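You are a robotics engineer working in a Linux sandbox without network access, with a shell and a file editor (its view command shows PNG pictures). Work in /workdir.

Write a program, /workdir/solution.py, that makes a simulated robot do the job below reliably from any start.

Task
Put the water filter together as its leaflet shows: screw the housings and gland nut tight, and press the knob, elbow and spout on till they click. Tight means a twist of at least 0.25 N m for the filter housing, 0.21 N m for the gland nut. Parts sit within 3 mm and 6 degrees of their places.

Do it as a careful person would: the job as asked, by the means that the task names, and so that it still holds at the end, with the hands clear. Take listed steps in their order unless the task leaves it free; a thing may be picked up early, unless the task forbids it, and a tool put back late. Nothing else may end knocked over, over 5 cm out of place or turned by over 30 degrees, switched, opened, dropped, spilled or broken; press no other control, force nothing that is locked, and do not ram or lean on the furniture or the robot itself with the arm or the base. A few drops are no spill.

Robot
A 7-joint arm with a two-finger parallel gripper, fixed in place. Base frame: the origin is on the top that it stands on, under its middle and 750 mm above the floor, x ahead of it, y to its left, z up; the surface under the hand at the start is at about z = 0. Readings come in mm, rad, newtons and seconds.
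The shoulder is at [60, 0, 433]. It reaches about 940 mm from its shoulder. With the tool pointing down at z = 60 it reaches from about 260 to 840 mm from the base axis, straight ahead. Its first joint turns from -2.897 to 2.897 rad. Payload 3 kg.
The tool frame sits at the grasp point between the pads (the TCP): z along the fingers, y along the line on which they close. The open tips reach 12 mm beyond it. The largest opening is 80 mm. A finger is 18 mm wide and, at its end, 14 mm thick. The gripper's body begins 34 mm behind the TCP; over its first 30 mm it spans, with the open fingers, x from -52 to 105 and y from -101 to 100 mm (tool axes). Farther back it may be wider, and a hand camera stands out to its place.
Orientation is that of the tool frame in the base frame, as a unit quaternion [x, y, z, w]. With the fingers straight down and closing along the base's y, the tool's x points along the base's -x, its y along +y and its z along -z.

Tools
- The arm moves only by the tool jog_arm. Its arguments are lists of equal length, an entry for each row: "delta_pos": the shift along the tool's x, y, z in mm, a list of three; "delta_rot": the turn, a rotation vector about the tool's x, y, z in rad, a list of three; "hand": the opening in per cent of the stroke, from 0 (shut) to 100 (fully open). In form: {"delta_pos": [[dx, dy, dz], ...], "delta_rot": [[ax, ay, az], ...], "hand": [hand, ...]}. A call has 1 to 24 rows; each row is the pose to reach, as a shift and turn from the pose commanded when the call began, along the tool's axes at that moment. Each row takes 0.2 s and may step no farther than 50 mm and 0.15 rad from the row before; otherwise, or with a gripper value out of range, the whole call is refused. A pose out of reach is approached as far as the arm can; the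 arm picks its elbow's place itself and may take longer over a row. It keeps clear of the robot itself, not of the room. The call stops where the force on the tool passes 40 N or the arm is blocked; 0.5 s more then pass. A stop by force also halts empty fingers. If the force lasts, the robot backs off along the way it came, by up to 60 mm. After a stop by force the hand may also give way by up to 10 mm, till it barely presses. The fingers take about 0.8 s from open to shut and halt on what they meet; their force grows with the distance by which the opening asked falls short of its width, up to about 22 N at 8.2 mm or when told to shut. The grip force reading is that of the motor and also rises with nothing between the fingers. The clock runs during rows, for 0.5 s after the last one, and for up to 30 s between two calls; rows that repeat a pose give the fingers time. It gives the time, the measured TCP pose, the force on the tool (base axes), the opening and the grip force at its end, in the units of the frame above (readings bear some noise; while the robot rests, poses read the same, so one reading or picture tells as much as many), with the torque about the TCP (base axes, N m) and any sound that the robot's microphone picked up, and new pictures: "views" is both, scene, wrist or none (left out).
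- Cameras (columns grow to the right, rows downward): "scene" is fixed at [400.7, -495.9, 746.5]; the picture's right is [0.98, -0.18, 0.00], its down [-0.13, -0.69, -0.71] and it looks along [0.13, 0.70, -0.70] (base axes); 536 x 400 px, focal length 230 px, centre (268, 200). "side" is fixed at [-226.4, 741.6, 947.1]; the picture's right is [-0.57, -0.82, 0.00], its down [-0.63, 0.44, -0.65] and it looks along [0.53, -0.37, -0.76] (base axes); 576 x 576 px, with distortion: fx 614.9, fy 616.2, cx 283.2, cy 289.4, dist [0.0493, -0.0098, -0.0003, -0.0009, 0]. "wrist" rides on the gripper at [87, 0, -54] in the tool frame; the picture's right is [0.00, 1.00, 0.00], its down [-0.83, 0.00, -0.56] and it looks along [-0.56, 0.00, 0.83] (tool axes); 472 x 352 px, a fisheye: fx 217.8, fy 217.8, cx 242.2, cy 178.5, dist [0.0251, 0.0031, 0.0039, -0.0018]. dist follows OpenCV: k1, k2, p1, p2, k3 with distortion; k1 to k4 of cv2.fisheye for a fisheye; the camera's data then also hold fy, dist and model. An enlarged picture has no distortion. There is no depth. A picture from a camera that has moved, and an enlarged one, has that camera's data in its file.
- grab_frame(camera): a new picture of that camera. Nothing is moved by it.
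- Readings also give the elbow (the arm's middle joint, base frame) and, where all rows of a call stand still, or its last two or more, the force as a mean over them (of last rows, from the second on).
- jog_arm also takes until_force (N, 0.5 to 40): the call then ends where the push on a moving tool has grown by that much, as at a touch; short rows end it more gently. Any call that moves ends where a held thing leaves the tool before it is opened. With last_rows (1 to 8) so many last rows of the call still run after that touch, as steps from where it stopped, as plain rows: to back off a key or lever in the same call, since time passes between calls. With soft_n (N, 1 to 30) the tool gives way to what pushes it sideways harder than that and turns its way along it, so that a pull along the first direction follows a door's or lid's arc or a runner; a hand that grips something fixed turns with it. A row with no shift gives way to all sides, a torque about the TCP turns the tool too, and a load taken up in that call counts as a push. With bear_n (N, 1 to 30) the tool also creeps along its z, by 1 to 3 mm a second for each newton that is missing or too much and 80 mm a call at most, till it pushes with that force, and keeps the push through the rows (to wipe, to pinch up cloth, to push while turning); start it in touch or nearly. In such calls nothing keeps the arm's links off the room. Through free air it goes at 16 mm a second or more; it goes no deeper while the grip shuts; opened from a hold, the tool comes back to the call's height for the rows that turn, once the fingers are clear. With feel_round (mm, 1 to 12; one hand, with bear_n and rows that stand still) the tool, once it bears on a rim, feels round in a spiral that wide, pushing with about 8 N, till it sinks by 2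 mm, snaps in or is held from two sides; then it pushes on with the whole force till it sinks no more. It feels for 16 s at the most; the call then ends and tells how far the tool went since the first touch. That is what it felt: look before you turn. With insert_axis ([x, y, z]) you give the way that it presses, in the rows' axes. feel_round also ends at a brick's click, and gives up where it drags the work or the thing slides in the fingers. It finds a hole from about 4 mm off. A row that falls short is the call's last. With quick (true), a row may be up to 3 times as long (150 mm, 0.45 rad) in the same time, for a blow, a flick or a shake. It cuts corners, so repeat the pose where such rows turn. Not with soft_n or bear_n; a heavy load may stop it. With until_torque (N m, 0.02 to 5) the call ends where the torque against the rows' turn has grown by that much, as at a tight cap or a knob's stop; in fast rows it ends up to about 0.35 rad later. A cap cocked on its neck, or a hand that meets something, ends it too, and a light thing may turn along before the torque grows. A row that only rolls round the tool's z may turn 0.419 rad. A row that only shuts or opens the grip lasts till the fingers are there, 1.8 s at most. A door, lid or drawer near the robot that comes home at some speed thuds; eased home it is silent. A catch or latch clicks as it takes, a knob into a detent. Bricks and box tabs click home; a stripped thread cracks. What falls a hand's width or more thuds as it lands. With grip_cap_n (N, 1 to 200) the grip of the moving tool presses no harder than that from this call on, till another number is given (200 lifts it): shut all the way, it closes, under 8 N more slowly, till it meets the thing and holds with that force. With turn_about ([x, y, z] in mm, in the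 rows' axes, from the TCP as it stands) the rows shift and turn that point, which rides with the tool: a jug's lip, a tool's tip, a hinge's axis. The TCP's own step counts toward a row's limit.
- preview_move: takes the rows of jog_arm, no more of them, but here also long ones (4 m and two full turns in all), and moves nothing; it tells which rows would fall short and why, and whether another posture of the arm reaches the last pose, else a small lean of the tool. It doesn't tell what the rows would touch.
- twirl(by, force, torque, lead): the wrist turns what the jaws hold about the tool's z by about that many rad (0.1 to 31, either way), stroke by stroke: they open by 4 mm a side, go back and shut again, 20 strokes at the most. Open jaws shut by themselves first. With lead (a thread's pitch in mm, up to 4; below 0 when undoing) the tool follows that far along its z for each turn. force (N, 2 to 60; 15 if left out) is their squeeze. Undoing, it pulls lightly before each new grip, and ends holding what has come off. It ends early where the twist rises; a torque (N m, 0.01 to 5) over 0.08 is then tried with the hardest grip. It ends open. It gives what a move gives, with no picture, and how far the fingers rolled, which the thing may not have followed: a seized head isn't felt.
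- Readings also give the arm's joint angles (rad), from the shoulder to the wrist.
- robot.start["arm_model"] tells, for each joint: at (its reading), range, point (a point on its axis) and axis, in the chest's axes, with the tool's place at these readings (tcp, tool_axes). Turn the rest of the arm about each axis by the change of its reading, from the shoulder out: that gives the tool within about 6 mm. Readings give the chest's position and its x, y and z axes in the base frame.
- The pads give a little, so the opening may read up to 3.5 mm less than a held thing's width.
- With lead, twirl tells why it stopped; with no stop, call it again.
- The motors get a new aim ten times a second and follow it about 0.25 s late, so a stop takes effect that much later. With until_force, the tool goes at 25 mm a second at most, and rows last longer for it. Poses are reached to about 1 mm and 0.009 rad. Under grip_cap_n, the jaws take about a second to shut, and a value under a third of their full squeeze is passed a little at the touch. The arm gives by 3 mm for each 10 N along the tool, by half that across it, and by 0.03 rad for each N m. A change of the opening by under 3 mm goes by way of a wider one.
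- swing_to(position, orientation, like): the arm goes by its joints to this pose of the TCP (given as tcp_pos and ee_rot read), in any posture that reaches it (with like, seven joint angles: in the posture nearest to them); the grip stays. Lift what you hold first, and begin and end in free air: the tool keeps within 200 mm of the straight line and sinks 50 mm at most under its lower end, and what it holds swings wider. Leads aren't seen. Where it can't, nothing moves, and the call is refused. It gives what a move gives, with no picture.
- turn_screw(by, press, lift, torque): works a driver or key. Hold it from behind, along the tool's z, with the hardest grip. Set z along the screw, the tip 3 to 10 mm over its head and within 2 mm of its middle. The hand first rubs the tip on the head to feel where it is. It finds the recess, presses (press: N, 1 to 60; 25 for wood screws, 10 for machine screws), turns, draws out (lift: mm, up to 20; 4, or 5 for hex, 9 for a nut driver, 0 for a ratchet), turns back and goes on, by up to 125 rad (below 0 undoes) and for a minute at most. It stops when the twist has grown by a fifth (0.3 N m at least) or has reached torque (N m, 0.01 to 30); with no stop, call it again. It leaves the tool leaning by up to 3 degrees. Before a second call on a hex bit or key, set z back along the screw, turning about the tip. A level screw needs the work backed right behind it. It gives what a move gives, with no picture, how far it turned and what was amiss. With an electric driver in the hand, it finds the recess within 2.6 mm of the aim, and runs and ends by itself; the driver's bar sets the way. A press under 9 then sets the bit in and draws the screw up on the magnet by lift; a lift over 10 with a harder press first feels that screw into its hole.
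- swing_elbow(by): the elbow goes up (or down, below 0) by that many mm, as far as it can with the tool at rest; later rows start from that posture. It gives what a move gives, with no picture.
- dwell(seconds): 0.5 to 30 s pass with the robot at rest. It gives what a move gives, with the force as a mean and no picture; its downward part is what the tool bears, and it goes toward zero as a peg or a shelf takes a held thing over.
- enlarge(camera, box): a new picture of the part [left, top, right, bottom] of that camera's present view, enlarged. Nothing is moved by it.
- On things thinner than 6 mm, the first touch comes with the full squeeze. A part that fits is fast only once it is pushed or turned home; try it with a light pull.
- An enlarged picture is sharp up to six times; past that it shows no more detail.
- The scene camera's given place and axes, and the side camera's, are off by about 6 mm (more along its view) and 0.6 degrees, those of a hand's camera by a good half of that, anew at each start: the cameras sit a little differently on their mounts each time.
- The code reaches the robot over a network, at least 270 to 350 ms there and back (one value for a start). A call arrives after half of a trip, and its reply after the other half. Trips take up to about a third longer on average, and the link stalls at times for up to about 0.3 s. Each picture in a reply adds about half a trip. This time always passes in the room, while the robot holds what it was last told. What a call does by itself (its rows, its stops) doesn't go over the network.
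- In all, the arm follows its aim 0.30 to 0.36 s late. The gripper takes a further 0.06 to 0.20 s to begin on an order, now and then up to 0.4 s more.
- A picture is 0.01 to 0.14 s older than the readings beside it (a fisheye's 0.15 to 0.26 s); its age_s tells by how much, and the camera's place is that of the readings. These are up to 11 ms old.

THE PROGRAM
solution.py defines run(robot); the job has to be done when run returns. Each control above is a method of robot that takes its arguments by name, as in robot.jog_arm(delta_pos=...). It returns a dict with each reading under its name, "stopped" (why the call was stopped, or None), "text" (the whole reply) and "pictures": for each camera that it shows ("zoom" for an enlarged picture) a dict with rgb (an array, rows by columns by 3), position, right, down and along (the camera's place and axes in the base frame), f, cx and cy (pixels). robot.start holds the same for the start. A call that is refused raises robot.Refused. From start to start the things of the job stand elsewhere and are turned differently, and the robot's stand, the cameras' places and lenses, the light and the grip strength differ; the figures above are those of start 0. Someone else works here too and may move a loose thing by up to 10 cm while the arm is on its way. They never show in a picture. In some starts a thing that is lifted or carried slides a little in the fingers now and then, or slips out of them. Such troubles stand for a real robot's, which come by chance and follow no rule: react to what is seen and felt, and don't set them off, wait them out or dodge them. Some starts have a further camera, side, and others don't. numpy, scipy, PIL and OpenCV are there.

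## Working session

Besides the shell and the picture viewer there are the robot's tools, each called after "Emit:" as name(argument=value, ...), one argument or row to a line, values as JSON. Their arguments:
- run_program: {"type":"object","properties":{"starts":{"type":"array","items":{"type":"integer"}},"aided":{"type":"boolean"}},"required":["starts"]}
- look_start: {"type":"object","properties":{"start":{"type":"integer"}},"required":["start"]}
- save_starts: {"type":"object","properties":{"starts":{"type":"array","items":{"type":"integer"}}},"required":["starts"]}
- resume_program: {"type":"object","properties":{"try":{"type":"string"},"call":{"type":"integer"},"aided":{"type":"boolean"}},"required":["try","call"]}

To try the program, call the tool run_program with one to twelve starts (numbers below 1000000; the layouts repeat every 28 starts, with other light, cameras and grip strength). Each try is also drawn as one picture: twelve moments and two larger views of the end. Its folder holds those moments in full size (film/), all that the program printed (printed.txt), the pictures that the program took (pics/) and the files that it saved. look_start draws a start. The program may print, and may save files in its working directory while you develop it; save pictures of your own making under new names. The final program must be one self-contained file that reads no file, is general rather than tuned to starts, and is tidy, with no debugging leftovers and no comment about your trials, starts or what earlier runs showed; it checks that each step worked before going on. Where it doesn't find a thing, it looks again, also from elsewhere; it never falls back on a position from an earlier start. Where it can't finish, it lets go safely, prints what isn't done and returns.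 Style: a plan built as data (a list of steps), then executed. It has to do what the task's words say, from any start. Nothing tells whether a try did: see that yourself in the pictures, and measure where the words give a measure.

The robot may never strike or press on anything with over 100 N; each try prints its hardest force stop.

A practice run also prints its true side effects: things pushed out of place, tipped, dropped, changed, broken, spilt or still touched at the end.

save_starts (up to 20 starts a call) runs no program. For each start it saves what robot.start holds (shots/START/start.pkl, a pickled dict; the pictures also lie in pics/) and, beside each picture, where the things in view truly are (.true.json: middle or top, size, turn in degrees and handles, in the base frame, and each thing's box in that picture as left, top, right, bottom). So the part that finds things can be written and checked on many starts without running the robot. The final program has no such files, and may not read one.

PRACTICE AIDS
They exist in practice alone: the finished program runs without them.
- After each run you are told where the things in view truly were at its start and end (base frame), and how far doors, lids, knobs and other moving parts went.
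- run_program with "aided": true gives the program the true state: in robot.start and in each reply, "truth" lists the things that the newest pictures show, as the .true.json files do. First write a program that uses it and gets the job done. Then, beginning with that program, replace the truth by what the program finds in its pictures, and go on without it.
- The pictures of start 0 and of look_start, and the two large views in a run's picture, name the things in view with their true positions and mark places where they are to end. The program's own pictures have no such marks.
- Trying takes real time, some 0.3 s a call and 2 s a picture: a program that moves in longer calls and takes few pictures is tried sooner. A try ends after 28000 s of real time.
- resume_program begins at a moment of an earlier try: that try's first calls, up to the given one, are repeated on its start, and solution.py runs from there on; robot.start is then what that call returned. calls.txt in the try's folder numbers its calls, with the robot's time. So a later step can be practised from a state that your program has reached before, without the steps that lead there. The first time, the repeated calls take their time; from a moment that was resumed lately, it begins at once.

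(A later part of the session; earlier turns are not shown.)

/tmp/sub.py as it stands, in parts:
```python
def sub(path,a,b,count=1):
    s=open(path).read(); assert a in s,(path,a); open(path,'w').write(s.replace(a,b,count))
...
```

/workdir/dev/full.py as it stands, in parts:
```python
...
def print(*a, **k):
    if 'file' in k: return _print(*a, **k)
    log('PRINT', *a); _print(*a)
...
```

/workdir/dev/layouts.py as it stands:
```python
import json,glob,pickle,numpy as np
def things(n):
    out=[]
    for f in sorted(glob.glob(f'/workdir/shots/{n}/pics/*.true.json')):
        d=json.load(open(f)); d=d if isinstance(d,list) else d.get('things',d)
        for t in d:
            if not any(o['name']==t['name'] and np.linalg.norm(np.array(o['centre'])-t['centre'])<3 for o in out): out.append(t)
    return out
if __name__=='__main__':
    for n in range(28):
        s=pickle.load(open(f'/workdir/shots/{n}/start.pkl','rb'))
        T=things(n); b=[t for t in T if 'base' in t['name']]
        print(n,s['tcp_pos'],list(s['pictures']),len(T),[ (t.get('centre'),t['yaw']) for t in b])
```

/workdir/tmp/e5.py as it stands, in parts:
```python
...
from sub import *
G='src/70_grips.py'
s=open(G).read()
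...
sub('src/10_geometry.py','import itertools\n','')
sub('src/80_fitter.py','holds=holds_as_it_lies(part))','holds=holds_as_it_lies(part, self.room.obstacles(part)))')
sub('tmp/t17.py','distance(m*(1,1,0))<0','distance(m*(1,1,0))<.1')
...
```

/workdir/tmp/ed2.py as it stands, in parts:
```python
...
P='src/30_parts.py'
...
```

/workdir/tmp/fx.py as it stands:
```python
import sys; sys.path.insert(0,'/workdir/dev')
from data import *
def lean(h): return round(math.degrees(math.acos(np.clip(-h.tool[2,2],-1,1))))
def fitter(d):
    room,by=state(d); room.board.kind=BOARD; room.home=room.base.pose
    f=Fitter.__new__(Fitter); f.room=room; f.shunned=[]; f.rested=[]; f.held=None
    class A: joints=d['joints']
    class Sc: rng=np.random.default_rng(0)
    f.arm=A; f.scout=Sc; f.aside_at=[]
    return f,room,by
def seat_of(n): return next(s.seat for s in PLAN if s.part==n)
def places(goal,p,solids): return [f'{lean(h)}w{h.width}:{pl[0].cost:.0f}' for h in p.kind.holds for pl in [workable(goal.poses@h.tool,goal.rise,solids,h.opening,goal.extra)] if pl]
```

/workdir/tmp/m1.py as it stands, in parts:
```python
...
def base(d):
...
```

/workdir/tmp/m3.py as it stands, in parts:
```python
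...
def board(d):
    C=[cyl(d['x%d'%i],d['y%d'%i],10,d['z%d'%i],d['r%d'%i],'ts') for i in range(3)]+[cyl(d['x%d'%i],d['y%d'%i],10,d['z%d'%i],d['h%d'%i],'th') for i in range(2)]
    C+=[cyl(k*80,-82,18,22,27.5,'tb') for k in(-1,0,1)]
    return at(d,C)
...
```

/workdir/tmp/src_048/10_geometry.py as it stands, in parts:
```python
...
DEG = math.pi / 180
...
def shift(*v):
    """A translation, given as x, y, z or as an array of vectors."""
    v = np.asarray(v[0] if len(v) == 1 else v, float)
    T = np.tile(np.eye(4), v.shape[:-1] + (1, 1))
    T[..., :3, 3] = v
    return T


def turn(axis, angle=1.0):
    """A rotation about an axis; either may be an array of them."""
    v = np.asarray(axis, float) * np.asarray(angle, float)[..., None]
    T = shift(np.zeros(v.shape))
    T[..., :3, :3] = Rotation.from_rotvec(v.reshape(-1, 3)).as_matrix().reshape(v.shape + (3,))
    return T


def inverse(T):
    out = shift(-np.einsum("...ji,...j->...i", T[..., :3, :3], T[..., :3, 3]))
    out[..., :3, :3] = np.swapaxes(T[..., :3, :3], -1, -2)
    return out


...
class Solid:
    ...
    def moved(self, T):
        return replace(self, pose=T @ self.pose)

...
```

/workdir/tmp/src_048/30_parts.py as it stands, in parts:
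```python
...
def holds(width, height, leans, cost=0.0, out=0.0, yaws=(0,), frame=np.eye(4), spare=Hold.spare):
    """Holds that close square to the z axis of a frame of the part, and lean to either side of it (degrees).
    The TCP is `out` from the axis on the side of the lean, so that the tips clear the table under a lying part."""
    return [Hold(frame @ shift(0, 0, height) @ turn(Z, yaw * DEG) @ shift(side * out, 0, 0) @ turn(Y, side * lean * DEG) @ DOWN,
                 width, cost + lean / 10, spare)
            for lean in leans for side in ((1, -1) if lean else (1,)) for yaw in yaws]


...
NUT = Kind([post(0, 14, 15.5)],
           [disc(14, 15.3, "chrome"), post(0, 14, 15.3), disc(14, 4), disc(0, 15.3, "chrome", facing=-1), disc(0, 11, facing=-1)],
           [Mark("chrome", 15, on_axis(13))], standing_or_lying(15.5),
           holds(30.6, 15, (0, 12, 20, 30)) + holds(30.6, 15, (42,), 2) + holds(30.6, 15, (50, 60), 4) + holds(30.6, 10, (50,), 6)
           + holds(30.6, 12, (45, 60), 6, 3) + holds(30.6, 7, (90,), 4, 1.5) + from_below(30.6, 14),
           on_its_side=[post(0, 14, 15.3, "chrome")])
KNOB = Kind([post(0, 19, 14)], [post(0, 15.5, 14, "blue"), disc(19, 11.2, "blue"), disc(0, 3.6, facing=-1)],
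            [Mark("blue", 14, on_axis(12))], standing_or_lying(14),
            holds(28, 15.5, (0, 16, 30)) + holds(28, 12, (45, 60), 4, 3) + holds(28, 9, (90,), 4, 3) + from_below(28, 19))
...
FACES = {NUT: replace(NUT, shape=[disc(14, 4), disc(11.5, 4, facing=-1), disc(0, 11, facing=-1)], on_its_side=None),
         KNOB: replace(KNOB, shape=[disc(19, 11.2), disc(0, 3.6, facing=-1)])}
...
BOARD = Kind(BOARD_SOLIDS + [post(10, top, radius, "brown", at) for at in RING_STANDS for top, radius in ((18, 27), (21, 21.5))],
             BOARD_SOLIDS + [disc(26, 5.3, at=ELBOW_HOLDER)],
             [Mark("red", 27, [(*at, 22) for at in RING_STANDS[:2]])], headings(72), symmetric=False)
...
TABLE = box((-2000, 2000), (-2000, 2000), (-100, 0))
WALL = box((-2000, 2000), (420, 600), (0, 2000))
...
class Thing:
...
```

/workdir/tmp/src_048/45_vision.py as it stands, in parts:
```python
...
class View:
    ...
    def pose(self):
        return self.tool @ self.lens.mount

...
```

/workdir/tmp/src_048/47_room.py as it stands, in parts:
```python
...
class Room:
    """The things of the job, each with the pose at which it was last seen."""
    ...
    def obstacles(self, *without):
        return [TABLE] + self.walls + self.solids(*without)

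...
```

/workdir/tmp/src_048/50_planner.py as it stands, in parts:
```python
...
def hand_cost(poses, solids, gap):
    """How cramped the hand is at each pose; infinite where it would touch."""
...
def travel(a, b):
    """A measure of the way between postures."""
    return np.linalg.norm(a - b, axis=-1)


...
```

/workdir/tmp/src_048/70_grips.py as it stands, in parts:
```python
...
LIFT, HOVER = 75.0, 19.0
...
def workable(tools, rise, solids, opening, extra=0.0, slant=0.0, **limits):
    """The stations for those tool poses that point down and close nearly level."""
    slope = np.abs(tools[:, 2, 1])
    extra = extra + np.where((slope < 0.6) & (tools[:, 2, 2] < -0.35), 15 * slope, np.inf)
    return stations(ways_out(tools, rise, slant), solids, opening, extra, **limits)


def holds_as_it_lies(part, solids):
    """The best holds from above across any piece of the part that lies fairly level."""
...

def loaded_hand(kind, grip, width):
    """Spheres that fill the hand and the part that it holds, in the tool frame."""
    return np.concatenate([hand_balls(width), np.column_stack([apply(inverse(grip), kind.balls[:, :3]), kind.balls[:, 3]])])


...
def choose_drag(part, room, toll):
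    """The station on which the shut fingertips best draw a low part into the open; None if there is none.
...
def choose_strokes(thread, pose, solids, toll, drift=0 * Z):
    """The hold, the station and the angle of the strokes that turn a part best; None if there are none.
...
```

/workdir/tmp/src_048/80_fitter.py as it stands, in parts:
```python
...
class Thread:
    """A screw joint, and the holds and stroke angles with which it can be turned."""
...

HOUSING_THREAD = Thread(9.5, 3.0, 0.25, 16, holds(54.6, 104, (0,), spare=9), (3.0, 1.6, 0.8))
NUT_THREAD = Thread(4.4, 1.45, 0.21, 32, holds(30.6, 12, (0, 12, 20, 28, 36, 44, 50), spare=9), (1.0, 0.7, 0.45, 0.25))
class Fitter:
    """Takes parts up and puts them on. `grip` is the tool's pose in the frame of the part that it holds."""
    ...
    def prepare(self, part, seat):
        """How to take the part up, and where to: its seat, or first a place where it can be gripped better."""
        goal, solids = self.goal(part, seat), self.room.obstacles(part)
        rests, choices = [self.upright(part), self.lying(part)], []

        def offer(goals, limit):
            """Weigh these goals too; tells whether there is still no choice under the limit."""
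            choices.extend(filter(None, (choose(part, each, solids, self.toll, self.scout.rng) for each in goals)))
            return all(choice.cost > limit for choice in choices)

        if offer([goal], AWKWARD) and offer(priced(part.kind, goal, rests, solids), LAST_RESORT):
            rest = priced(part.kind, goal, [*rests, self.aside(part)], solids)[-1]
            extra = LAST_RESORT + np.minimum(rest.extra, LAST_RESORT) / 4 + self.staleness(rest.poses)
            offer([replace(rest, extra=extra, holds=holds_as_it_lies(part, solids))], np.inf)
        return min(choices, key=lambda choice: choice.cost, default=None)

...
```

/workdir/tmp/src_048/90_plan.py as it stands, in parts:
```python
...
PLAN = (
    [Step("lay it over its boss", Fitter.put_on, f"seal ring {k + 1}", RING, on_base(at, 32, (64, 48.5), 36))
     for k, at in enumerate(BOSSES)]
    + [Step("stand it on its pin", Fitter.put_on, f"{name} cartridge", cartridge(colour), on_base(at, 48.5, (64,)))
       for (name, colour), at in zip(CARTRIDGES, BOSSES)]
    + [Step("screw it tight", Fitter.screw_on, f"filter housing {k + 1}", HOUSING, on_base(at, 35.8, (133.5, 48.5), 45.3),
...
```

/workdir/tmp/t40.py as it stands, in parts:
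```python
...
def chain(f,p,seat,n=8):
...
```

```bash
cd /workdir && cat dev/data.py | head -80; ls runs/047_start60; cat tmp/t40.py | head -40; cat build.sh; cat tmp/verify.py | head -40
```

```text
import sys,glob,pickle,json,time
sys.path[:0]=['/workdir/tmp','/workdir/dev','/workdir']
import numpy as np, cv2
from mont import mont
from layouts import things
np.set_printoptions(precision=2,suppress=True,linewidth=200)
def survey(n):
    return pickle.load(open(sorted(glob.glob(f'/workdir/runs/*_start{n}/survey.pkl'))[-1],'rb'))
from s import *
def views_of(d, tags=('inner','outer')):
    lens=Lens(CAMERA.copy(),np.ones(3,np.float32)); V=[]
    for v in d['views']:
        if v['tag'] in tags: w=View(v['pic'],lens,80); w.tag=v['tag']; V.append(w)
    return lens,V
def draw(view,items,others=[],scale=2,crop=None):
    im=cv2.resize(view.rgb,None,fx=scale,fy=scale,interpolation=cv2.INTER_CUBIC)
    for kind,pose in items:
        P=view.samples(kind.outline,pose)[0][view.visible(kind.outline,pose,others)]
        for u in (view.project(P)[0]+.5)*scale: im[int(u[1]):int(u[1])+2,int(u[0]):int(u[0])+2]=(255,0,255)
    if crop:
        u=((view.project(apply(items[0][1],items[0][0].middle))[0]+.5)*scale).astype(int); im=np.pad(im,((crop,crop),(crop,crop),(0,0))); u=np.clip(u,0,472*scale)
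        im=im[u[1]:u[1]+2*crop,u[0]:u[0]+2*crop]
    return im
def show(T): return f'({T[0,3]:.1f},{T[1,3]:.1f},{T[2,3]:.1f}) yaw {heading(T[:3,0])/DEG:.1f} tilt {between(T[:3,2],Z)/DEG:.0f}'
def kit():
    return [Thing('ring',RING) for _ in range(3)]+[Thing('housing',HOUSING) for _ in range(3)]+[Thing(c,cartridge(k)) for c,k in (('orange','orange'),('black','black'),('white','pale'))]+[Thing(n,k) for n,k in (('spout',SPOUT),('knob',KNOB),('spindle',SPINDLE),('elbow',ELBOW),('nut',NUT))]
def centre(th,pose):
    c={'elbow':(8.5,0,20),'spout':(32.4,0,76)}.get(th.name,th.kind.middle); return apply(pose,c)
def error(th,pose,known):
    if pose is None: return 999,None
    c=centre(th,pose); t=min((t for t in known if th.name in t['name']),key=lambda t:np.linalg.norm(c-t['centre'])); return np.linalg.norm(c-t['centre']),t
def residuals(kind,pairs,others=[]):
    """median outward offsets per solid and sort of edge; pairs=(view,pose)"""
    o=kind.outline; idx=np.concatenate([[k]*len(edge_samples(s)) for k,s in enumerate(kind.shape)]); R={}
    for v,pose in pairs:
        seen=v.visible(o,pose,others)
        if not seen.any(): continue
        P,N,_,border=v.samples(o,pose); off,st,px=v.edges(P[seen],N[seen],2.0)
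        ax=np.array([kind.shape[k].pose[:3,2] for k in idx]); top=(o.second*ax).sum(-1)
        for k,t,fl,b,x,s_ in zip(idx[seen],top[seen],o.flank[seen],border[seen],off,st):
            R.setdefault((int(k),'flank' if fl and not t else ('top' if t>0 else 'bot' if t<0 else 'side')+('' if b else '-in')),[]).append((x,s_))
    for k in sorted({k for k,_ in R}):
        s=kind.shape[k]; print(f'  {k} r{s.half[0]:.1f} z{s.pose[2,3]-s.half[2]:.1f}..{s.pose[2,3]+s.half[2]:.1f}',' | '.join(f'{w} n{len(v)} {np.median([a[0] for a in v]):+.2f}~{np.median(np.abs(np.array(v)[:,0]-np.median(np.array(v)[:,0]))):.2f} s{np.median([a[1] for a in v]):.2f}' for (kk,w),v in sorted(R.items()) if kk==k))
def load(path):
    d=pickle.load(open(path,'rb')); lens=Lens(*d['lens']); V=[]
    for p in d['pics']:
        C=p['tool']@CAMERA; V.append(View(dict(rgb=p['rgb'],f=p['f'],cx=p['centre'][0]+.5,cy=p['centre'][1]+.5,position=C[:3,3],right=C[:3,0],down=C[:3,1],along=C[:3,2]),lens,p['gap']))
    room=Room(kit())
    for th,(nm,p,s) in zip(room.things,d['things']): th.pose,th.score=p,s
    return d,lens,V,room
def looks(run,start):
    out=[]
    with open(glob.glob(f'/workdir/runs/*{run}_start{start}/looks.pkl')[0],'rb') as f:
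        while True:
            try: out.append(pickle.load(f))
            except EOFError: return {d['n']:d for d in out}
def view_of(d,lens=None):
    C=d['tool']@CAMERA
    return View(dict(rgb=cv2.imdecode(d['png'],1),f=d['f'],cx=d['centre'][0]+.5,cy=d['centre'][1]+.5,position=C[:3,3],right=C[:3,0],down=C[:3,1],along=C[:3,2]),lens or Lens(*d['lens']),d['gap'])
def state(d):
    parts=[Thing(s.part,s.kind) for s in PLAN]; room=Room(parts); by={t.name:t for t in room.things}
    for nm,p,s,on in d['things']: by[nm].pose,by[nm].score,by[nm].on=p,s,by.get(on)
    room.walls=[WALL.moved(room.base.pose)] if room.base.pose is not None else []
    room.spots=d["spots"]; return room,by
calls.txt
film
film.png
looks.pkl
out.txt
pics
printed.txt
solution.py
from fx import *
def chain(f,p,seat,n=8):
    out=[]
    for _ in range(n):
        t=time.process_time()
        try: c=f.prepare(p,seat)
        except Trouble as e: out.append(str(e)); break
        if not c: out.append('NONE drag '+str(bool(choose_drag(p,f.room,f.toll)))); break
        pose=c.goal.poses[c.carry.place.index]; f.arm.joints=c.carry.place.joints[-1]
        out.append(f"{lean(c.hold)}w{c.hold.width:.0f}>{c.goal.seat.on or 'table'}{pose[:2,3].round().astype(int).tolist()}h{heading(pose[:3,0])/DEG:.0f}y{pose[2,1]:.0f}z{pose[2,2]:.0f} c{c.cost:.0f} {time.process_time()-t:.0f}s")
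        if c.goal.seat is seat: out.append('DONE'); break
        p.pose=pose; f.rested.append(pose)
    return ' | '.join(out)
if __name__=='__main__':
  for a in sys.argv[1:]:
    st,k=map(int,a.split(':'))
    L=looks('046',st); ks=[k for k in sorted(L) if L[k]['step']=='inlet elbow' and not L[k]['held']]; d=L[ks[k]]
    f,room,by=fitter(d); p=by['inlet elbow']
    print(a,show(p.pose),chain(f,p,seat_of(p.name)),flush=True)
#!/bin/bash
# build.sh            -> final solution.py
# build.sh dev/a.py.. -> src + logging proxy + given dev files
cd /workdir
if [ $# -eq 0 ]; then cat src/[0-9]*.py > solution.py; else cat src/[0-9]*.py dev/logproxy.py "$@" > solution.py; fi
cp solution.py tmp/s.py
python3 -c "import sys; sys.path.insert(0,'tmp'); import s" && wc -l solution.py
cat src/[0-9]*.py | python3 -c "
import ast,sys,collections
t=ast.parse(sys.stdin.read()); n=[]
for s in t.body:
    if isinstance(s,(ast.FunctionDef,ast.ClassDef)): n.append(s.name)
    if isinstance(s,ast.ClassDef): n+=[s.name+'.'+m.name for m in s.body if isinstance(m,ast.FunctionDef)]
    if isinstance(s,ast.Assign): n+=[x.id for g in s.targets for x in ast.walk(g) if isinstance(x,ast.Name)]
d=[k for k,c in collections.Counter(n).items() if c>1]
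if d: print('DUPLICATES',d)
"
python3 -m pyflakes solution.py 2>/dev/null | head
import numpy as np, math
# base(x,y,yaw); rings; cartridges w,b,o; housings; spindle; nut; knob; spout(x,y,yaw); elbow(x,y,yaw)  -- copied from the tool's report
R={202:((300,-75,-135),[(255,-120),(371,-4),(313,-62)],[(372,-4),(314,-62),(255,-120)],[(255,-120),(313,-62),(371,-4)],(183,-155),(183,-155),(183,-155),(199,-172,-136),(421,45,-134)),
203:((231,-143,-135),[(185,-190),(301,-72),(244,-130)],[(301,-72),(243,-130),(186,-189)],[(301,-73),(185,-189),(243,-131)],(114,-225),(113,-224),(114,-225),(130,-241,-134),(351,-23,-136)),
204:((263,109,-90),[(262,45),(264,210),(264,127)],[(264,209),(264,127),(263,45)],[(263,45),(264,209),(263,127)],(236,-30),(236,-31),(236,-30),(260,-31,-90),(265,280,-91)),
205:((259,60,-92),[(260,79),(257,-3),(261,160)],[(262,160),(260,78),(257,-4)],[(257,-4),(262,160),(260,78)],(229,-79),(229,-79),(229,-79),(253,-80,-91),(264,230,-92)),
206:((228,-145,-135),[(183,-190),(299,-75),(242,-133)],[(299,-75),(241,-132),(183,-191)],[(183,-190),(241,-133),(299,-75)],(111,-225),(111,-226),(111,-225),(127,-243,-135),(349,-25,-135)),
207:((267,-109,-135),[(221,-154),(337,-38),(279,-96)],[(337,-38),(279,-96),(222,-154)],[(222,-154),(337,-38),(279,-96)],(150,-189),(150,-190),(150,-189),(166,-207,-135),(387,12,-134)),
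208:((265,359,-90),[(265,295),(265,377),(265,460)],[(265,460),(266,378),(265,295)],[(265,377),(265,459),(265,295)],(239,219),(239,219),(239,219),(263,219,-89),(265,530,-89)),
209:((229,-146,-135),[(184,-191),(242,-133),(300,-77)],[(300,-76),(242,-134),(184,-191)],[(300,-76),(183,-191),(242,-134)],(111,-226),(111,-226),(111,-226),(128,-243,-135),(351,-27,-136)),
210:((260,57,-92),[(264,157),(258,-7),(261,74)],[(263,157),(261,75),(258,-7)],[(258,-7),(263,157),(261,75)],(230,-82),(230,-83),(230,-82),(254,-84,-91),(265,227,-93)),
211:((231,-144,-135),[(187,-189),(302,-73),(245,-131)],[(302,-73),(244,-131),(186,-189)],[(186,-189),(302,-73),(244,-131)],(114,-224),(114,-224),(114,-224),(130,-242,-132),(352,-23,-137))}
B=np.array([(-100,0),(-18,0),(64,0)])
def report(R):
  for k,(b,ri,ca,ho,sp,nu,kn,so,el) in R.items():
    a=math.radians(b[2]); M=np.array([[math.cos(a),-math.sin(a)],[math.sin(a),math.cos(a)]]); loc=lambda p:(np.array(p,float)[...,:2]-b[:2])@M
    e=[np.linalg.norm(loc(p)-B,axis=1).min() for p in ri+ho]+list(np.linalg.norm(loc(ca)-B,axis=1))+[np.linalg.norm(loc(p)-(140,-26)) for p in (sp,nu,kn)]+[np.linalg.norm(loc(so)-(140,-2.4)),np.linalg.norm(loc(el)-(-170.4,0))]
    print(k,'worst offset %.1f mm'%max(e),'spout',so[2]-b[2],'elbow',el[2]-b[2])
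if __name__=='__main__': report(R)
```

```bash
cd /workdir/tmp && cat > t50.py <<'EOF'
from fx import *
from multiprocessing import Pool
def scene(b, upto):
    parts=[Thing(s.part,s.kind) for s in PLAN]; room=Room(parts); by={t.name:t for t in room.things}
    room.base.pose=shift(b[0],b[1],0)@turn(Z,b[2]*DEG); room.home=room.base.pose
    room.leaflet.pose=room.base.pose@shift(0,280,0); room.walls=[WALL.moved(room.base.pose)]
    for s,p in list(zip(PLAN,parts))[:upto]: p.pose=room.base.pose@s.seat.pose; p.on=room.base
    return room,by
q0=np.array([0.368,-0.173,0.054,2.412,0.012,0.901,0.415])
toll=lambda j:0.4*travel(j,q0)
EXT=replace(HOUSING_THREAD,holds=HOUSING_THREAD.holds+holds(54.6,104,(10,20),20,spare=9),spans=(3.0,1.6,0.8,0.45))
def job(a):
    b,k=a; room,by=scene(b,7+k); p=by[f'filter housing {k+1}']; out=[]
    for th in (HOUSING_THREAD,EXT):
        t=time.process_time(); r=choose_strokes(th,p.pose,room.obstacles(p),toll)
        out.append('NONE' if not r else f'lean{lean(r[0])} span{r[2]} c{r[1].cost:.0f} {time.process_time()-t:.1f}s')
    return b,k+1,out
if __name__=='__main__':
    jobs=[((x,60,-92),k) for x in (266,262,259,256,252,246,240) for k in (1,2)]+[((x,y,-135),k) for x,y in((228,-145),(222,-139),(216,-133)) for k in (1,2)]
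    with Pool(8) as P:
        for r in P.imap(job,jobs): print(r,flush=True)
EOF
nproc; OMP_NUM_THREADS=1 timeout 200 python3 t50.py
```

```text
2
((266, 60, -92), 2, ['lean0 span0.8 c6 0.4s', 'lean0 span0.8 c6 1.3s'])
((266, 60, -92), 3, ['lean0 span0.8 c9 0.4s', 'lean0 span0.8 c9 1.2s'])
((262, 60, -92), 2, ['lean0 span0.8 c6 0.4s', 'lean0 span0.8 c6 1.3s'])
((262, 60, -92), 3, ['lean0 span0.8 c13 0.4s', 'lean0 span0.8 c13 1.3s'])
((259, 60, -92), 2, ['lean0 span0.8 c6 0.4s', 'lean0 span0.8 c6 1.3s'])
((259, 60, -92), 3, ['NONE', 'lean10 span1.6 c8 1.8s'])
((256, 60, -92), 2, ['lean0 span0.8 c7 0.4s', 'lean0 span0.8 c7 1.2s'])
((256, 60, -92), 3, ['NONE', 'lean10 span1.6 c7 1.7s'])
((252, 60, -92), 2, ['lean0 span0.8 c8 0.4s', 'lean0 span0.8 c8 1.2s'])
((252, 60, -92), 3, ['NONE', 'lean10 span1.6 c9 1.7s'])
((246, 60, -92), 2, ['lean0 span0.8 c10 0.4s', 'lean0 span0.8 c10 1.3s'])
((246, 60, -92), 3, ['NONE', 'lean10 span1.6 c11 1.7s'])
((240, 60, -92), 2, ['NONE', 'lean10 span1.6 c8 1.8s'])
((240, 60, -92), 3, ['NONE', 'lean10 span1.6 c12 1.6s'])
((228, -145, -135), 2, ['lean0 span1.6 c6 0.4s', 'lean0 span1.6 c6 0.8s'])
((228, -145, -135), 3, ['lean0 span1.6 c8 0.4s', 'lean0 span1.6 c8 0.8s'])
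((222, -139, -135), 2, ['lean0 span0.8 c6 0.4s', 'lean0 span0.8 c6 1.2s'])
((222, -139, -135), 3, ['lean0 span0.8 c6 0.4s', 'lean0 span0.8 c6 1.2s'])
((216, -133, -135), 2, ['lean0 span0.8 c8 0.4s', 'lean0 span0.8 c8 1.2s'])
((216, -133, -135), 3, ['lean0 span0.8 c7 0.4s', 'lean0 span0.8 c7 1.2s'])
```

```bash
cd /workdir/tmp && cat > t51.py <<'EOF'
from t50 import *
def job(a):
    xy,name=a
    room,by=scene((231,-144,-135),11); p=by[name]; p.pose=shift(*xy,0); p.on=None
    solids=room.obstacles(p); out=[]
    w=2*p.kind.solids[0].half[0]
    for ln in (45,60,66,72,78):
        for h,o in ((12,3),(15,8),(17,10)):
            hs=holds(w,h,(ln,),4,o)
            best=np.inf; hc=np.inf
            for hold in hs:
                tools=p.pose@p.kind.spins@hold.tool
                hc=min(hc,hand_cost(tools,solids,hold.opening).min())
                for sl in (0,1):
                    st=workable(tools,LIFT,solids,hold.opening,slant=sl)
                    if st: best=min(best,st[0].cost)
            out.append(f'{ln}/{h}/{o}:{hc:.0f},{best:.0f}')
    return xy,name,' '.join(o for o in out if 'inf,inf' not in o),'drag',bool(choose_drag(p,room,toll))
if __name__=='__main__':
    jobs=[((-89,y),'valve knob') for y in (-116,-126,-136,-146,-156,-166)]
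    with Pool(6) as P:
        for r in P.imap(job,jobs): print(r,flush=True)
EOF
OMP_NUM_THREADS=1 timeout 200 python3 t51.py
```

```text
((-89, -116), 'valve knob', '45/15/8:8,inf 45/17/10:4,inf', 'drag', False)
((-89, -126), 'valve knob', '45/15/8:5,inf 45/17/10:3,11', 'drag', False)
((-89, -136), 'valve knob', '45/15/8:5,8 45/17/10:3,5', 'drag', False)
((-89, -146), 'valve knob', '45/15/8:5,6 45/17/10:3,4', 'drag', True)
((-89, -156), 'valve knob', '45/15/8:4,6 45/17/10:3,4', 'drag', True)
((-89, -166), 'valve knob', '45/15/8:4,5 45/17/10:2,4', 'drag', True)
```

```bash
cd /workdir/tmp && cat > t52.py <<'EOF'
from t50 import *
def job(a):
    xy,name=a
    room,by=scene((231,-144,-135),11); p=by[name]; p.pose=shift(*xy,0); p.on=None
    solids=room.obstacles(p); out=[]
    w=2*p.kind.solids[0].half[0]
    for ln in (42,46,49,52,55,58):
        for h,o in ((15,8),(16,9),(17,10),(18,8),(16,11)):
            hs=holds(w,h,(ln,),4,o)
            best=np.inf; hc=np.inf
            for hold in hs:
                tools=p.pose@p.kind.spins@hold.tool
                hc=min(hc,hand_cost(tools,solids,hold.opening).min())
                st=workable(tools,LIFT,solids,hold.opening,slant=1)
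                if st: best=min(best,st[0].cost)
            out.append(f'{ln}/{h}/{o}:{hc:.0f},{best:.0f}')
    return xy,name,' '.join(o for o in out if not o.endswith('inf'))
if __name__=='__main__':
    jobs=[((-89,y),'valve knob') for y in (-110,-116,-122,-128)]
    with Pool(2) as P:
        for r in P.imap(job,jobs): print(r,flush=True)
EOF
OMP_NUM_THREADS=1 timeout 100 python3 t52.py; cd ..; for s in 200 201 202 203 204 205 206 207 208 209 210 211; do echo $s $(tail -1 runs/048_start$s/calls.txt) $(stat -c %y runs/048_start$s/calls.txt | cut -c12-19) $(stat -c %y runs/048_start$s/solution.py | cut -c12-19); done; python3 dev/layouts.py | cut -c1-160
```

```text
((-89, -110), 'valve knob', '')
((-89, -116), 'valve knob', '52/16/9:10,15 52/17/10:8,13 52/18/8:6,12 52/16/11:10,14')
((-89, -122), 'valve knob', '46/16/11:4,13 49/15/8:8,14 49/16/9:6,11 49/17/10:5,10 49/18/8:4,10 49/16/11:6,10 52/16/9:9,13 52/17/10:8,11 52/18/8:6,10 52/16/11:9,12')
((-89, -128), 'valve knob', '46/15/8:6,11 46/16/9:4,9 46/17/10:3,8 46/18/8:3,8 46/16/11:4,8 49/15/8:8,10 49/16/9:6,9 49/17/10:5,8 49/18/8:4,7 49/16/11:6,8 52/16/9:9,11 52/17/10:8,9 52/18/8:6,8 52/16/11:9,11')
200 2417 4240.9 s jog_arm 00:00:00 00:54:42
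201 758 1887.2 s jog_arm 00:00:00 00:53:55
202 633 1690.4 s jog_arm 00:00:00 00:54:41
203 653 1803.0 s jog_arm 00:00:00 00:53:57
204 746 1912.0 s jog_arm 00:00:00 00:54:41
205 773 2050.5 s jog_arm 00:00:00 00:54:21
206 624 1620.6 s jog_arm 00:00:00 00:54:18
207 546 1468.9 s jog_arm 00:00:00 00:53:56
208 637 1544.9 s jog_arm 00:00:00 00:54:17
209 665 1703.3 s jog_arm 00:00:00 00:53:56
210 946 2277.4 s jog_arm 00:00:00 00:54:44
211 728 1980.6 s jog_arm 00:00:00 00:54:17
0 [486.0, 192.5, 377.7] ['scene', 'wrist', 'side'] 16 [([265.0, 260.0, 32.0], -90.0)]
1 [470.6, 117.9, 301.2] ['scene', 'wrist', 'side'] 16 [([290.0, 215.0, 32.0], 0.0)]
2 [262.0, -464.3, 356.3] ['scene', 'wrist', 'side'] 16 []
3 [65.4, -430.9, 321.3] ['scene', 'wrist', 'side'] 16 []
4 [318.3, -286.3, 298.1] ['scene', 'wrist', 'side'] 16 [([301.0, -74.0, 32.0], -135.0)]
5 [376.2, -372.3, 365.5] ['scene', 'wrist', 'side'] 15 []
6 [552.5, 71.6, 323.5] ['scene', 'wrist', 'side'] 16 []
7 [344.6, -367.6, 297.1] ['scene', 'wrist', 'side'] 16 [([230.0, -145.0, 32.0], -135.0)]
8 [458.4, 21.8, 305.5] ['scene', 'wrist', 'side'] 16 [([265.0, 110.0, 32.0], -90.0)]
9 [444.1, -129.3, 287.2] ['scene', 'wrist', 'side'] 16 []
10 [411.0, -264.1, 304.8] ['scene', 'wrist', 'side'] 16 [([230.0, -145.0, 32.0], -135.0)]
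11 [221.8, -429.3, 320.4] ['scene', 'wrist', 'side'] 16 []
12 [478.2, 82.0, 313.4] ['scene', 'wrist', 'side'] 16 []
13 [312.8, -364.7, 333.8] ['scene', 'wrist', 'side'] 16 [([230.0, -145.0, 32.0], -135.0)]
14 [336.6, -293.5, 277.0] ['scene', 'wrist', 'side'] 16 []
15 [485.2, 2.1, 365.5] ['scene', 'wrist', 'side'] 16 []
16 [418.4, -211.8, 304.6] ['scene', 'wrist', 'side'] 16 []
17 [309.8, 270.3, 326.7] ['scene', 'wrist', 'side'] 16 [([265.0, 60.0, 32.0], -90.0)]
18 [493.7, 0.2, 310.3] ['scene', 'wrist', 'side'] 16 [([301.0, -74.0, 32.0], -135.0)]
19 [439.4, -315.2, 275.0] ['scene', 'wrist', 'side'] 16 []
20 [183.5, -375.3, 309.4] ['scene', 'wrist', 'side'] 16 []
21 [402.0, -271.5, 278.9] ['scene', 'wrist', 'side'] 16 [([230.0, -145.0, 32.0], -135.0)]
22 [517.1, -63.8, 367.7] ['scene', 'wrist', 'side'] 16 [([301.0, -74.0, 32.0], -135.0)]
23 [296.5, -440.0, 327.4] ['scene', 'wrist', 'side'] 16 []
24 [469.1, -124.2, 342.3] ['scene', 'wrist', 'side'] 16 [([265.0, -40.0, 32.0], -90.0)]
25 [425.5, -254.6, 321.7] ['scene', 'wrist', 'side'] 16 [([301.0, -74.0, 32.0], -135.0)]
26 [103.4, -549.1, 365.4] ['scene', 'wrist', 'side'] 15 []
27 [402.4, -270.9, 307.7] ['scene', 'wrist', 'side'] 16 [([230.0, -145.0, 32.0], -135.0)]
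```

```bash
cd /workdir && sed -n '95,209p' src/60_scout.py; cat src/40_arm.py
```

```text
            self.lens.mount = CAMERA.copy()
            return value

        poses = [fit(BASE, pose, views, STAND) for pose in guesses(BASE, views, STAND, [TABLE], self.room.in_reach)[:8]]
        merits = [merit(pose) for pose in poses]
        self.room.base.pose = poses[np.argmax(merits)] if max(merits, default=0) > LIKELY else None
        return self.room.base.pose is not None

    def calibrate(self, views):
        """Learn the camera's true place on the hand from the base, seen from several sides."""
        room, base = self.room, self.room.base
        room.search_leaflet(views)
        close, start = [], heading(self.arm.pose[:3, 1]) / DEG
        for spin_by, along, distance in ((0, -110, 250), (90, 110, 330), (180, -110, 330), (270, 110, 250)):
            point = apply(base.pose, (along, 0, BASE_TOP))
            if self.visit(point, distance, start + spin_by + np.array([-25, 0, 25])):
                close.append(self.look(point, 115))
        for reach, some in ((12, close), (6, close), (4, close + views)):
            base.pose = fit(BASE, base.pose, some or views, STAND, reach=reach, mount_slack=MOUNT_SLACK)
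        base.score = score(BASE, base.pose, close or views, STAND)

    def take_stock(self):
        """Find the base, then the board and the parts."""
        room = self.room
        for number in range(3):
            views = self.survey(number)
            self.balance(views)
            if room.base.score < SURE and self.search_base(views):
                self.calibrate(views)
            if room.base.score < SURE:
                room.base.pose, room.walls, self.lens.mount = None, [], CAMERA.copy()
                continue
            if all([room.search(thing, views) for thing in [room.board] + room.parts if thing.pose is None]):
                break
        for thing in (room.base, room.board):
            if thing.pose is None:
                raise Trouble(f"the {thing.name} is nowhere to be seen")
        room.home, room.board.kind = room.base.pose, BOARD
        for part in room.parts:
            part.score = min(part.score, LIKELY if part.kind.size < SMALL or part.kind is SPOUT else 1.0)
        room.spots = [part.middle * (1, 1, 0) for part in room.parts if part.pose is not None and abs(part.pose[2, 3]) < 3]

    def confirm(self, thing, views):
        """Set a thing's place right from close pictures; tells whether the last of them shows it there.
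        A second picture is taken in the hand's shadow, where colours count for little."""
        others = self.room.in_sight(thing)
        pose = fit(thing.kind, thing.pose, views, others, IN_PLACE)
        thing.score = score(thing.kind, pose, views[-1:], others, shade=0.5 if views[1:] else 0.05)
        if thing.score > LIKELY:
            thing.pose, thing.score = pose, 1.0
        return thing.score > LIKELY

    def blind_to(self, thing, view):
        """Whether too little of the thing is in view to judge by."""
        outline, others = thing.kind.outline, self.room.in_sight(thing)
        return view.visible(outline, thing.pose, others).sum() < 0.3 * view.samples(outline, thing.pose)[2].sum()

    def views_of(self, place, radius):
        """Pictures from two sides of what is within `radius` of a place."""
        views = []
        for _ in range(2):
            if self.visit(place, 250 + 0.55 * radius, earlier=views):
                views.append(self.look(place, radius))
        return views

    def inspect(self, part):
        """Search for a part close to its last place; tells whether it is there."""
        room, place, radius = self.room, part.middle, 35 + part.kind.size
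        views = self.views_of(place, radius)
        if min(solid.distance(place) for solid in room.board.solids()) < radius / 2:
            room.locate(room.board, views)
        return room.search(part, views, near(place, radius))

    def find(self, part):
        """Make sure of a part whose place is in doubt: look where it was, then around there, then everywhere.
        What does not look right from close by is passed over, unless nothing better turns up."""
        if part.score > SURE:
            return
        last, decoys, seen = None if part.pose is None else part.middle, [], [(0.0, None)]

        def examine():
            decoys.append(part.middle)
            seen.append((min(part.score, LIKELY), part.pose))
            self.inspect(part)
            seen.append((part.score, part.pose))
            seen.sort(key=lambda pair: -pair[0])

        for number in range(0 if last is not None else 2, len(DEMANDS)):
            demand = min(DEMANDS[number], 1.0 if part.kind.size < SMALL else SURE)
            if number == 0:
                examine()
            else:
                views, within = (self.views_of(last, 200), near(last, 200)) if number == 1 else (self.survey(number), None)
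                for _ in range(3):
                    if seen[0][0] <= demand and self.room.search(part, views, within, decoys):
                        examine()
            if seen[0][0] > demand:
                part.pose, part.score = seen[0][1], 1.0
                return
        part.pose, part.score = None, 0.0
        raise Trouble(f"the {part.name} is nowhere to be seen")

    def track_down(self, carrier):
        """Find the base or the board anew, though it may have been moved."""
        self.room.locate(carrier, self.views_of(carrier.middle, 220), widely=True)

    def locate(self, carrier, view):
        """Set right the pose of the base or the board from a picture, and go in search of it if it is not there."""
        self.room.locate(carrier, [view])
        if carrier.score < LOST:
            self.track_down(carrier)


def near(place, radius):
    return lambda point: np.linalg.norm((point - place)[:2]) < 1.15 * radius


# ---------------------------------------------------------------- driving the arm

class Arm:
    """The robot's controls in terms of poses. `pose` is the measured one, `aim` the commanded one."""

    def __init__(self, robot):
        self.robot, self.opening, self.sounds = robot, STROKE, []
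        self.read(robot.start)

    def listen(self, reply):
        self.sounds += [line for line in reply.get("text", "").splitlines() if line.startswith("heard")]

    def read(self, reply):
        self.listen(reply)
        self.pose = shift(reply["tcp_pos"])
        self.pose[:3, :3] = Rotation.from_quat(reply["ee_rot"]).as_matrix()
        self.aim = self.pose
        self.joints = np.array(reply["joint angles"], float)
        self.force, self.moment = np.array(reply["wrist_force"], float), np.array(reply["moment"], float)
        self.gap, self.stopped, self.text = reply["finger_gap"], reply.get("stopped") or "", reply.get("text", "")

    def jog(self, poses, openings=None, **options):
        """Pass through the poses, a row for each; tells whether all of them were run."""
        openings = np.minimum(openings or [self.opening] * len(poses), STROKE)
        for first in range(0, len(poses), 24):
            origin, hands = self.aim, openings[first:first + 24]
            rows = inverse(origin) @ np.array(poses[first:first + 24])
            shifts, turns = rows[:, :3, 3].round(1), rotvec(rows).round(3)
            batch = origin @ shift(shifts) @ turn(turns)
            self.read(self.robot.jog_arm(delta_pos=shifts.tolist(), delta_rot=turns.tolist(),
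                                         hand=(100 * hands / STROKE).tolist(), **options))
            self.opening = float(hands[-1])
            if self.stopped or "out of reach" in self.text:
                if "row's line" in self.text:
                    way = np.concatenate([blend(a, b, np.linspace(0, 1, 60)) for a, b in zip([origin, *batch], batch)])
                    self.aim = way[np.argmin(apart(way, self.pose))]
                return False
            if "bear_n" not in options:
                self.aim = batch[-1]
        return True

    def line(self, target, pace=25.0, rest=0, **options):
        """Go straight to a pose at `pace` mm a row, and rest there for some rows."""
        return self.jog(stride(self.aim, target, pace) + [target] * rest, **options)

    def rise(self, height):
        """Go straight up; where that is barred low down, draw back along the fingers first."""
        top = self.aim[2, 3] + height
        if not self.line(up(height, self.aim), 12, rest=1) and self.aim[2, 3] < top - 30:
            self.line(self.aim @ shift(0, 0, -20), 4, until_force=8)
            self.line(up(top - self.aim[2, 3], self.aim), 12, rest=1)

    def fingers(self, opening):
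        self.jog([self.aim], [opening])

    def swing(self, joints):
        """Go to a posture along a straight line of the joints; tells whether it got there."""
        tool = link_frames(joints)[7]
        try:
            self.read(self.robot.swing_to(position=tool[:3, 3].tolist(), like=joints.tolist(),
                                          orientation=Rotation.from_matrix(tool[:3, :3]).as_quat().tolist()))
        except self.robot.Refused:
            return self.jog(stride(self.aim, self.pose) + list(rows_along(self.joints, [joints])))
        if not self.stopped:
            self.aim = tool
        return not self.stopped


def stride(start, goal, pace=25.0):
    """Rows on the straight way between two poses."""
    step = inverse(start) @ goal
    count = math.ceil(max(np.linalg.norm(step[:3, 3]) / pace, np.linalg.norm(rotvec(step)) / 0.12, 1))
    return list(blend(start, goal, np.arange(1, count + 1) / count))
```

```bash
cd /workdir && python3 - <<'EOF'
import sys; sys.path.insert(0,'dev')
from sub import sub
sub('src/80_fitter.py','''HOUSING_THREAD = Thread(9.5, 3.0, 0.25, 16, holds(54.6, 104, (0,), spare=9), (3.0, 1.6, 0.8))''',
'''HOUSING_THREAD = Thread(9.5, 3.0, 0.25, 16, holds(54.6, 104, (0,), spare=9) + holds(54.6, 104, (10,), 6, spare=9),
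                        (3.0, 1.6, 0.8))''')
sub('src/80_fitter.py','''holds=holds_as_it_lies(part, solids))], np.inf)''','''holds=holds_as_it_lies(part, solids) or fingertip_holds(part))], np.inf)''')
sub('src/70_grips.py','''def loaded_hand(''','''def fingertip_holds(part):
    """Holds on a short part that stands, with which the hand reaches a little way under the robot's plate."""
    if part.kind not in FACES or abs(part.pose[2, 2]) < 0.9:
        return []
    foot = inverse(part.pose) @ shift(part.middle - part.kind.middle)
    return holds(2 * part.kind.solids[0].half[0], 18, (52,), 12, 8, range(0, 360, 10), foot)


def loaded_hand(''')
EOF
./build.sh && cd tmp && cat > t53.py <<'EOF'
from t50 import *
OLD=replace(HOUSING_THREAD,holds=HOUSING_THREAD.holds[:1])
def job(a):
    b,k=a; room,by=scene(b,7+k); p=by[f'filter housing {k+1}']; out=[]
    for th in (OLD,HOUSING_THREAD):
        r=choose_strokes(th,p.pose,room.obstacles(p),toll)
        out.append('NONE' if not r else f'lean{lean(r[0])} span{r[2]} c{r[1].cost:.0f}')
    return b,k+1,out
if __name__=='__main__':
    B=[(265,260,-90),(290,215,0),(301,-74,-135),(230,-145,-135),(265,110,-90),(265,60,-90),(259,60,-92),(265,-40,-90),(258,-40,-90),(265,360,-90),(267,-109,-135)]
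    with Pool(2) as P:
        for r in P.imap(job,[(b,k) for b in B for k in range(3)]): print(r,'' if r[2][0]==r[2][1] else '  <<<<',flush=True)
EOF
OMP_NUM_THREADS=1 timeout 200 python3 t53.py
cat > t54.py <<'EOF'
from t50 import *
from t40 import chain
for n in range(28):
    for t in things(n):
        k=KNOB if 'knob' in t['name'] else NUT if 'nut' in t['name'] else None
        if k is None: continue
        pose=shift(t['centre'][0],t['centre'][1],0)
        ok=any(workable(pose@k.spins@h.tool,LIFT,[TABLE],h.opening,slant=s,most=2) for h in k.holds for s in (0,1))
        if not ok: print('no usual hold',n,t['name'],t['centre'])
for name,xy,upto in (('valve knob',(-89,-116),11),('valve knob',(40,-122),11),('gland nut',(-89,-122),10)):
    room,by=scene((230,-145,-135),upto); room.board.pose=shift(-60,-400,0); room.board.kind=BOARD
    f=Fitter.__new__(Fitter); f.room=room; f.shunned=[]; f.rested=[]; f.held=None
    class A: joints=q0
    class Sc: rng=np.random.default_rng(0)
    f.arm=A; f.scout=Sc; p=by[name]; p.pose=shift(*xy,0)
    print(name,xy,chain(f,p,seat_of(name)),flush=True)
EOF
OMP_NUM_THREADS=2 timeout 200 python3 t54.py
```

```text
2112 solution.py
((265, 260, -90), 1, ['lean0 span3.0 c2', 'lean0 span3.0 c2']) 
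((265, 260, -90), 2, ['lean0 span3.0 c3', 'lean0 span3.0 c3']) 
((265, 260, -90), 3, ['lean0 span1.6 c7', 'lean0 span1.6 c7']) 
((290, 215, 0), 1, ['lean0 span1.6 c6', 'lean0 span1.6 c6']) 
((290, 215, 0), 2, ['lean0 span0.8 c5', 'lean10 span3.0 c4'])   <<<<
((290, 215, 0), 3, ['lean0 span3.0 c3', 'lean0 span3.0 c3']) 
((301, -74, -135), 1, ['lean0 span0.8 c6', 'lean10 span3.0 c3'])   <<<<
((301, -74, -135), 2, ['lean0 span1.6 c6', 'lean0 span1.6 c6']) 
((301, -74, -135), 3, ['lean0 span1.6 c7', 'lean0 span1.6 c7']) 
((230, -145, -135), 1, ['lean0 span1.6 c6', 'lean0 span1.6 c6']) 
((230, -145, -135), 2, ['lean0 span1.6 c8', 'lean0 span1.6 c8']) 
((230, -145, -135), 3, ['lean0 span1.6 c9', 'lean0 span1.6 c9']) 
((265, 110, -90), 1, ['lean0 span0.8 c5', 'lean10 span3.0 c4'])   <<<<
((265, 110, -90), 2, ['lean0 span3.0 c8', 'lean0 span3.0 c8']) 
((265, 110, -90), 3, ['lean0 span0.8 c7', 'lean0 span0.8 c7']) 
((265, 60, -90), 1, ['lean0 span1.6 c6', 'lean0 span1.6 c6']) 
((265, 60, -90), 2, ['lean0 span0.8 c6', 'lean0 span0.8 c6']) 
((265, 60, -90), 3, ['lean0 span0.8 c8', 'lean0 span0.8 c8']) 
((259, 60, -92), 1, ['lean0 span1.6 c6', 'lean0 span1.6 c6']) 
((259, 60, -92), 2, ['lean0 span0.8 c6', 'lean0 span0.8 c6']) 
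((259, 60, -92), 3, ['NONE', 'lean10 span1.6 c8'])   <<<<
((265, -40, -90), 1, ['lean0 span0.8 c6', 'lean10 span1.6 c5'])   <<<<
((265, -40, -90), 2, ['lean0 span0.8 c8', 'lean0 span0.8 c8']) 
((265, -40, -90), 3, ['lean0 span1.6 c7', 'lean0 span1.6 c7']) 
((258, -40, -90), 1, ['lean0 span0.8 c7', 'lean10 span1.6 c5'])   <<<<
((258, -40, -90), 2, ['lean0 span0.8 c14', 'lean10 span1.6 c8'])   <<<<
((258, -40, -90), 3, ['lean0 span1.6 c7', 'lean0 span1.6 c7']) 
((265, 360, -90), 1, ['lean0 span3.0 c2', 'lean0 span3.0 c2']) 
((265, 360, -90), 2, ['lean0 span3.0 c2', 'lean0 span3.0 c2']) 
((265, 360, -90), 3, ['lean0 span3.0 c3', 'lean0 span3.0 c3']) 
((267, -109, -135), 1, ['lean0 span1.6 c8', 'lean0 span1.6 c8']) 
((267, -109, -135), 2, ['lean0 span3.0 c7', 'lean0 span3.0 c7']) 
((267, -109, -135), 3, ['lean0 span1.6 c6', 'lean0 span1.6 c6']) 
valve knob (-89, -116) 52w28>table[20, -482]h60y0z1 c199 3s | 0w28>base[113, -226]h-115y0z1 c10 1s | DONE
valve knob (40, -122) NONE drag False
gland nut (-89, -122) 52w31>table[20, -482]h60y0z1 c196 5s | 12w31>base[113, -226]h65y0z1 c11 1s | DONE
```

```bash
cd /workdir && sed -i 's/holds(54.6, 104, (10,), 6, spare=9)/holds(54.6, 104, (10,), 12, spare=9)/' src/80_fitter.py && ./build.sh && (cd tmp && OMP_NUM_THREADS=1 timeout 100 python3 t53.py | grep '<<<<'); diff tmp/solution_048.py solution.py; awk 'length>130' solution.py | wc -l; cp solution.py tmp/solution_049.py
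```

```text
2112 solution.py
((301, -74, -135), 1, ['lean0 span0.8 c6', 'lean10 span3.0 c3'])   <<<<
((259, 60, -92), 3, ['NONE', 'lean10 span1.6 c8'])   <<<<
1476a1477,1484
> def fingertip_holds(part):
>     """Holds on a short part that stands, with which the hand reaches a little way under the robot's plate."""
>     if part.kind not in FACES or abs(part.pose[2, 2]) < 0.9:
>         return []
>     foot = inverse(part.pose) @ shift(part.middle - part.kind.middle)
>     return holds(2 * part.kind.solids[0].half[0], 18, (52,), 12, 8, range(0, 360, 10), foot)
> 
> 
1604c1612,1613
< HOUSING_THREAD = Thread(9.5, 3.0, 0.25, 16, holds(54.6, 104, (0,), spare=9), (3.0, 1.6, 0.8))
---
> HOUSING_THREAD = Thread(9.5, 3.0, 0.25, 16, holds(54.6, 104, (0,), spare=9) + holds(54.6, 104, (10,), 12, spare=9),
>                         (3.0, 1.6, 0.8))
1672c1681
<             offer([replace(rest, extra=extra, holds=holds_as_it_lies(part, solids))], np.inf)
---
>             offer([replace(rest, extra=extra, holds=holds_as_it_lies(part, solids) or fingertip_holds(part))], np.inf)
0
```

```bash
cd /workdir && sed -i 's/holds(54.6, 104, (10,), 12, spare=9)/holds(54.6, 104, (10,), 15, spare=9)/' src/80_fitter.py && ./build.sh && (cd tmp && OMP_NUM_THREADS=1 timeout 100 python3 t53.py | grep '<<<<'); cp solution.py tmp/solution_049.py
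```

```text
2112 solution.py
((259, 60, -92), 3, ['NONE', 'lean10 span1.6 c8'])   <<<<
```

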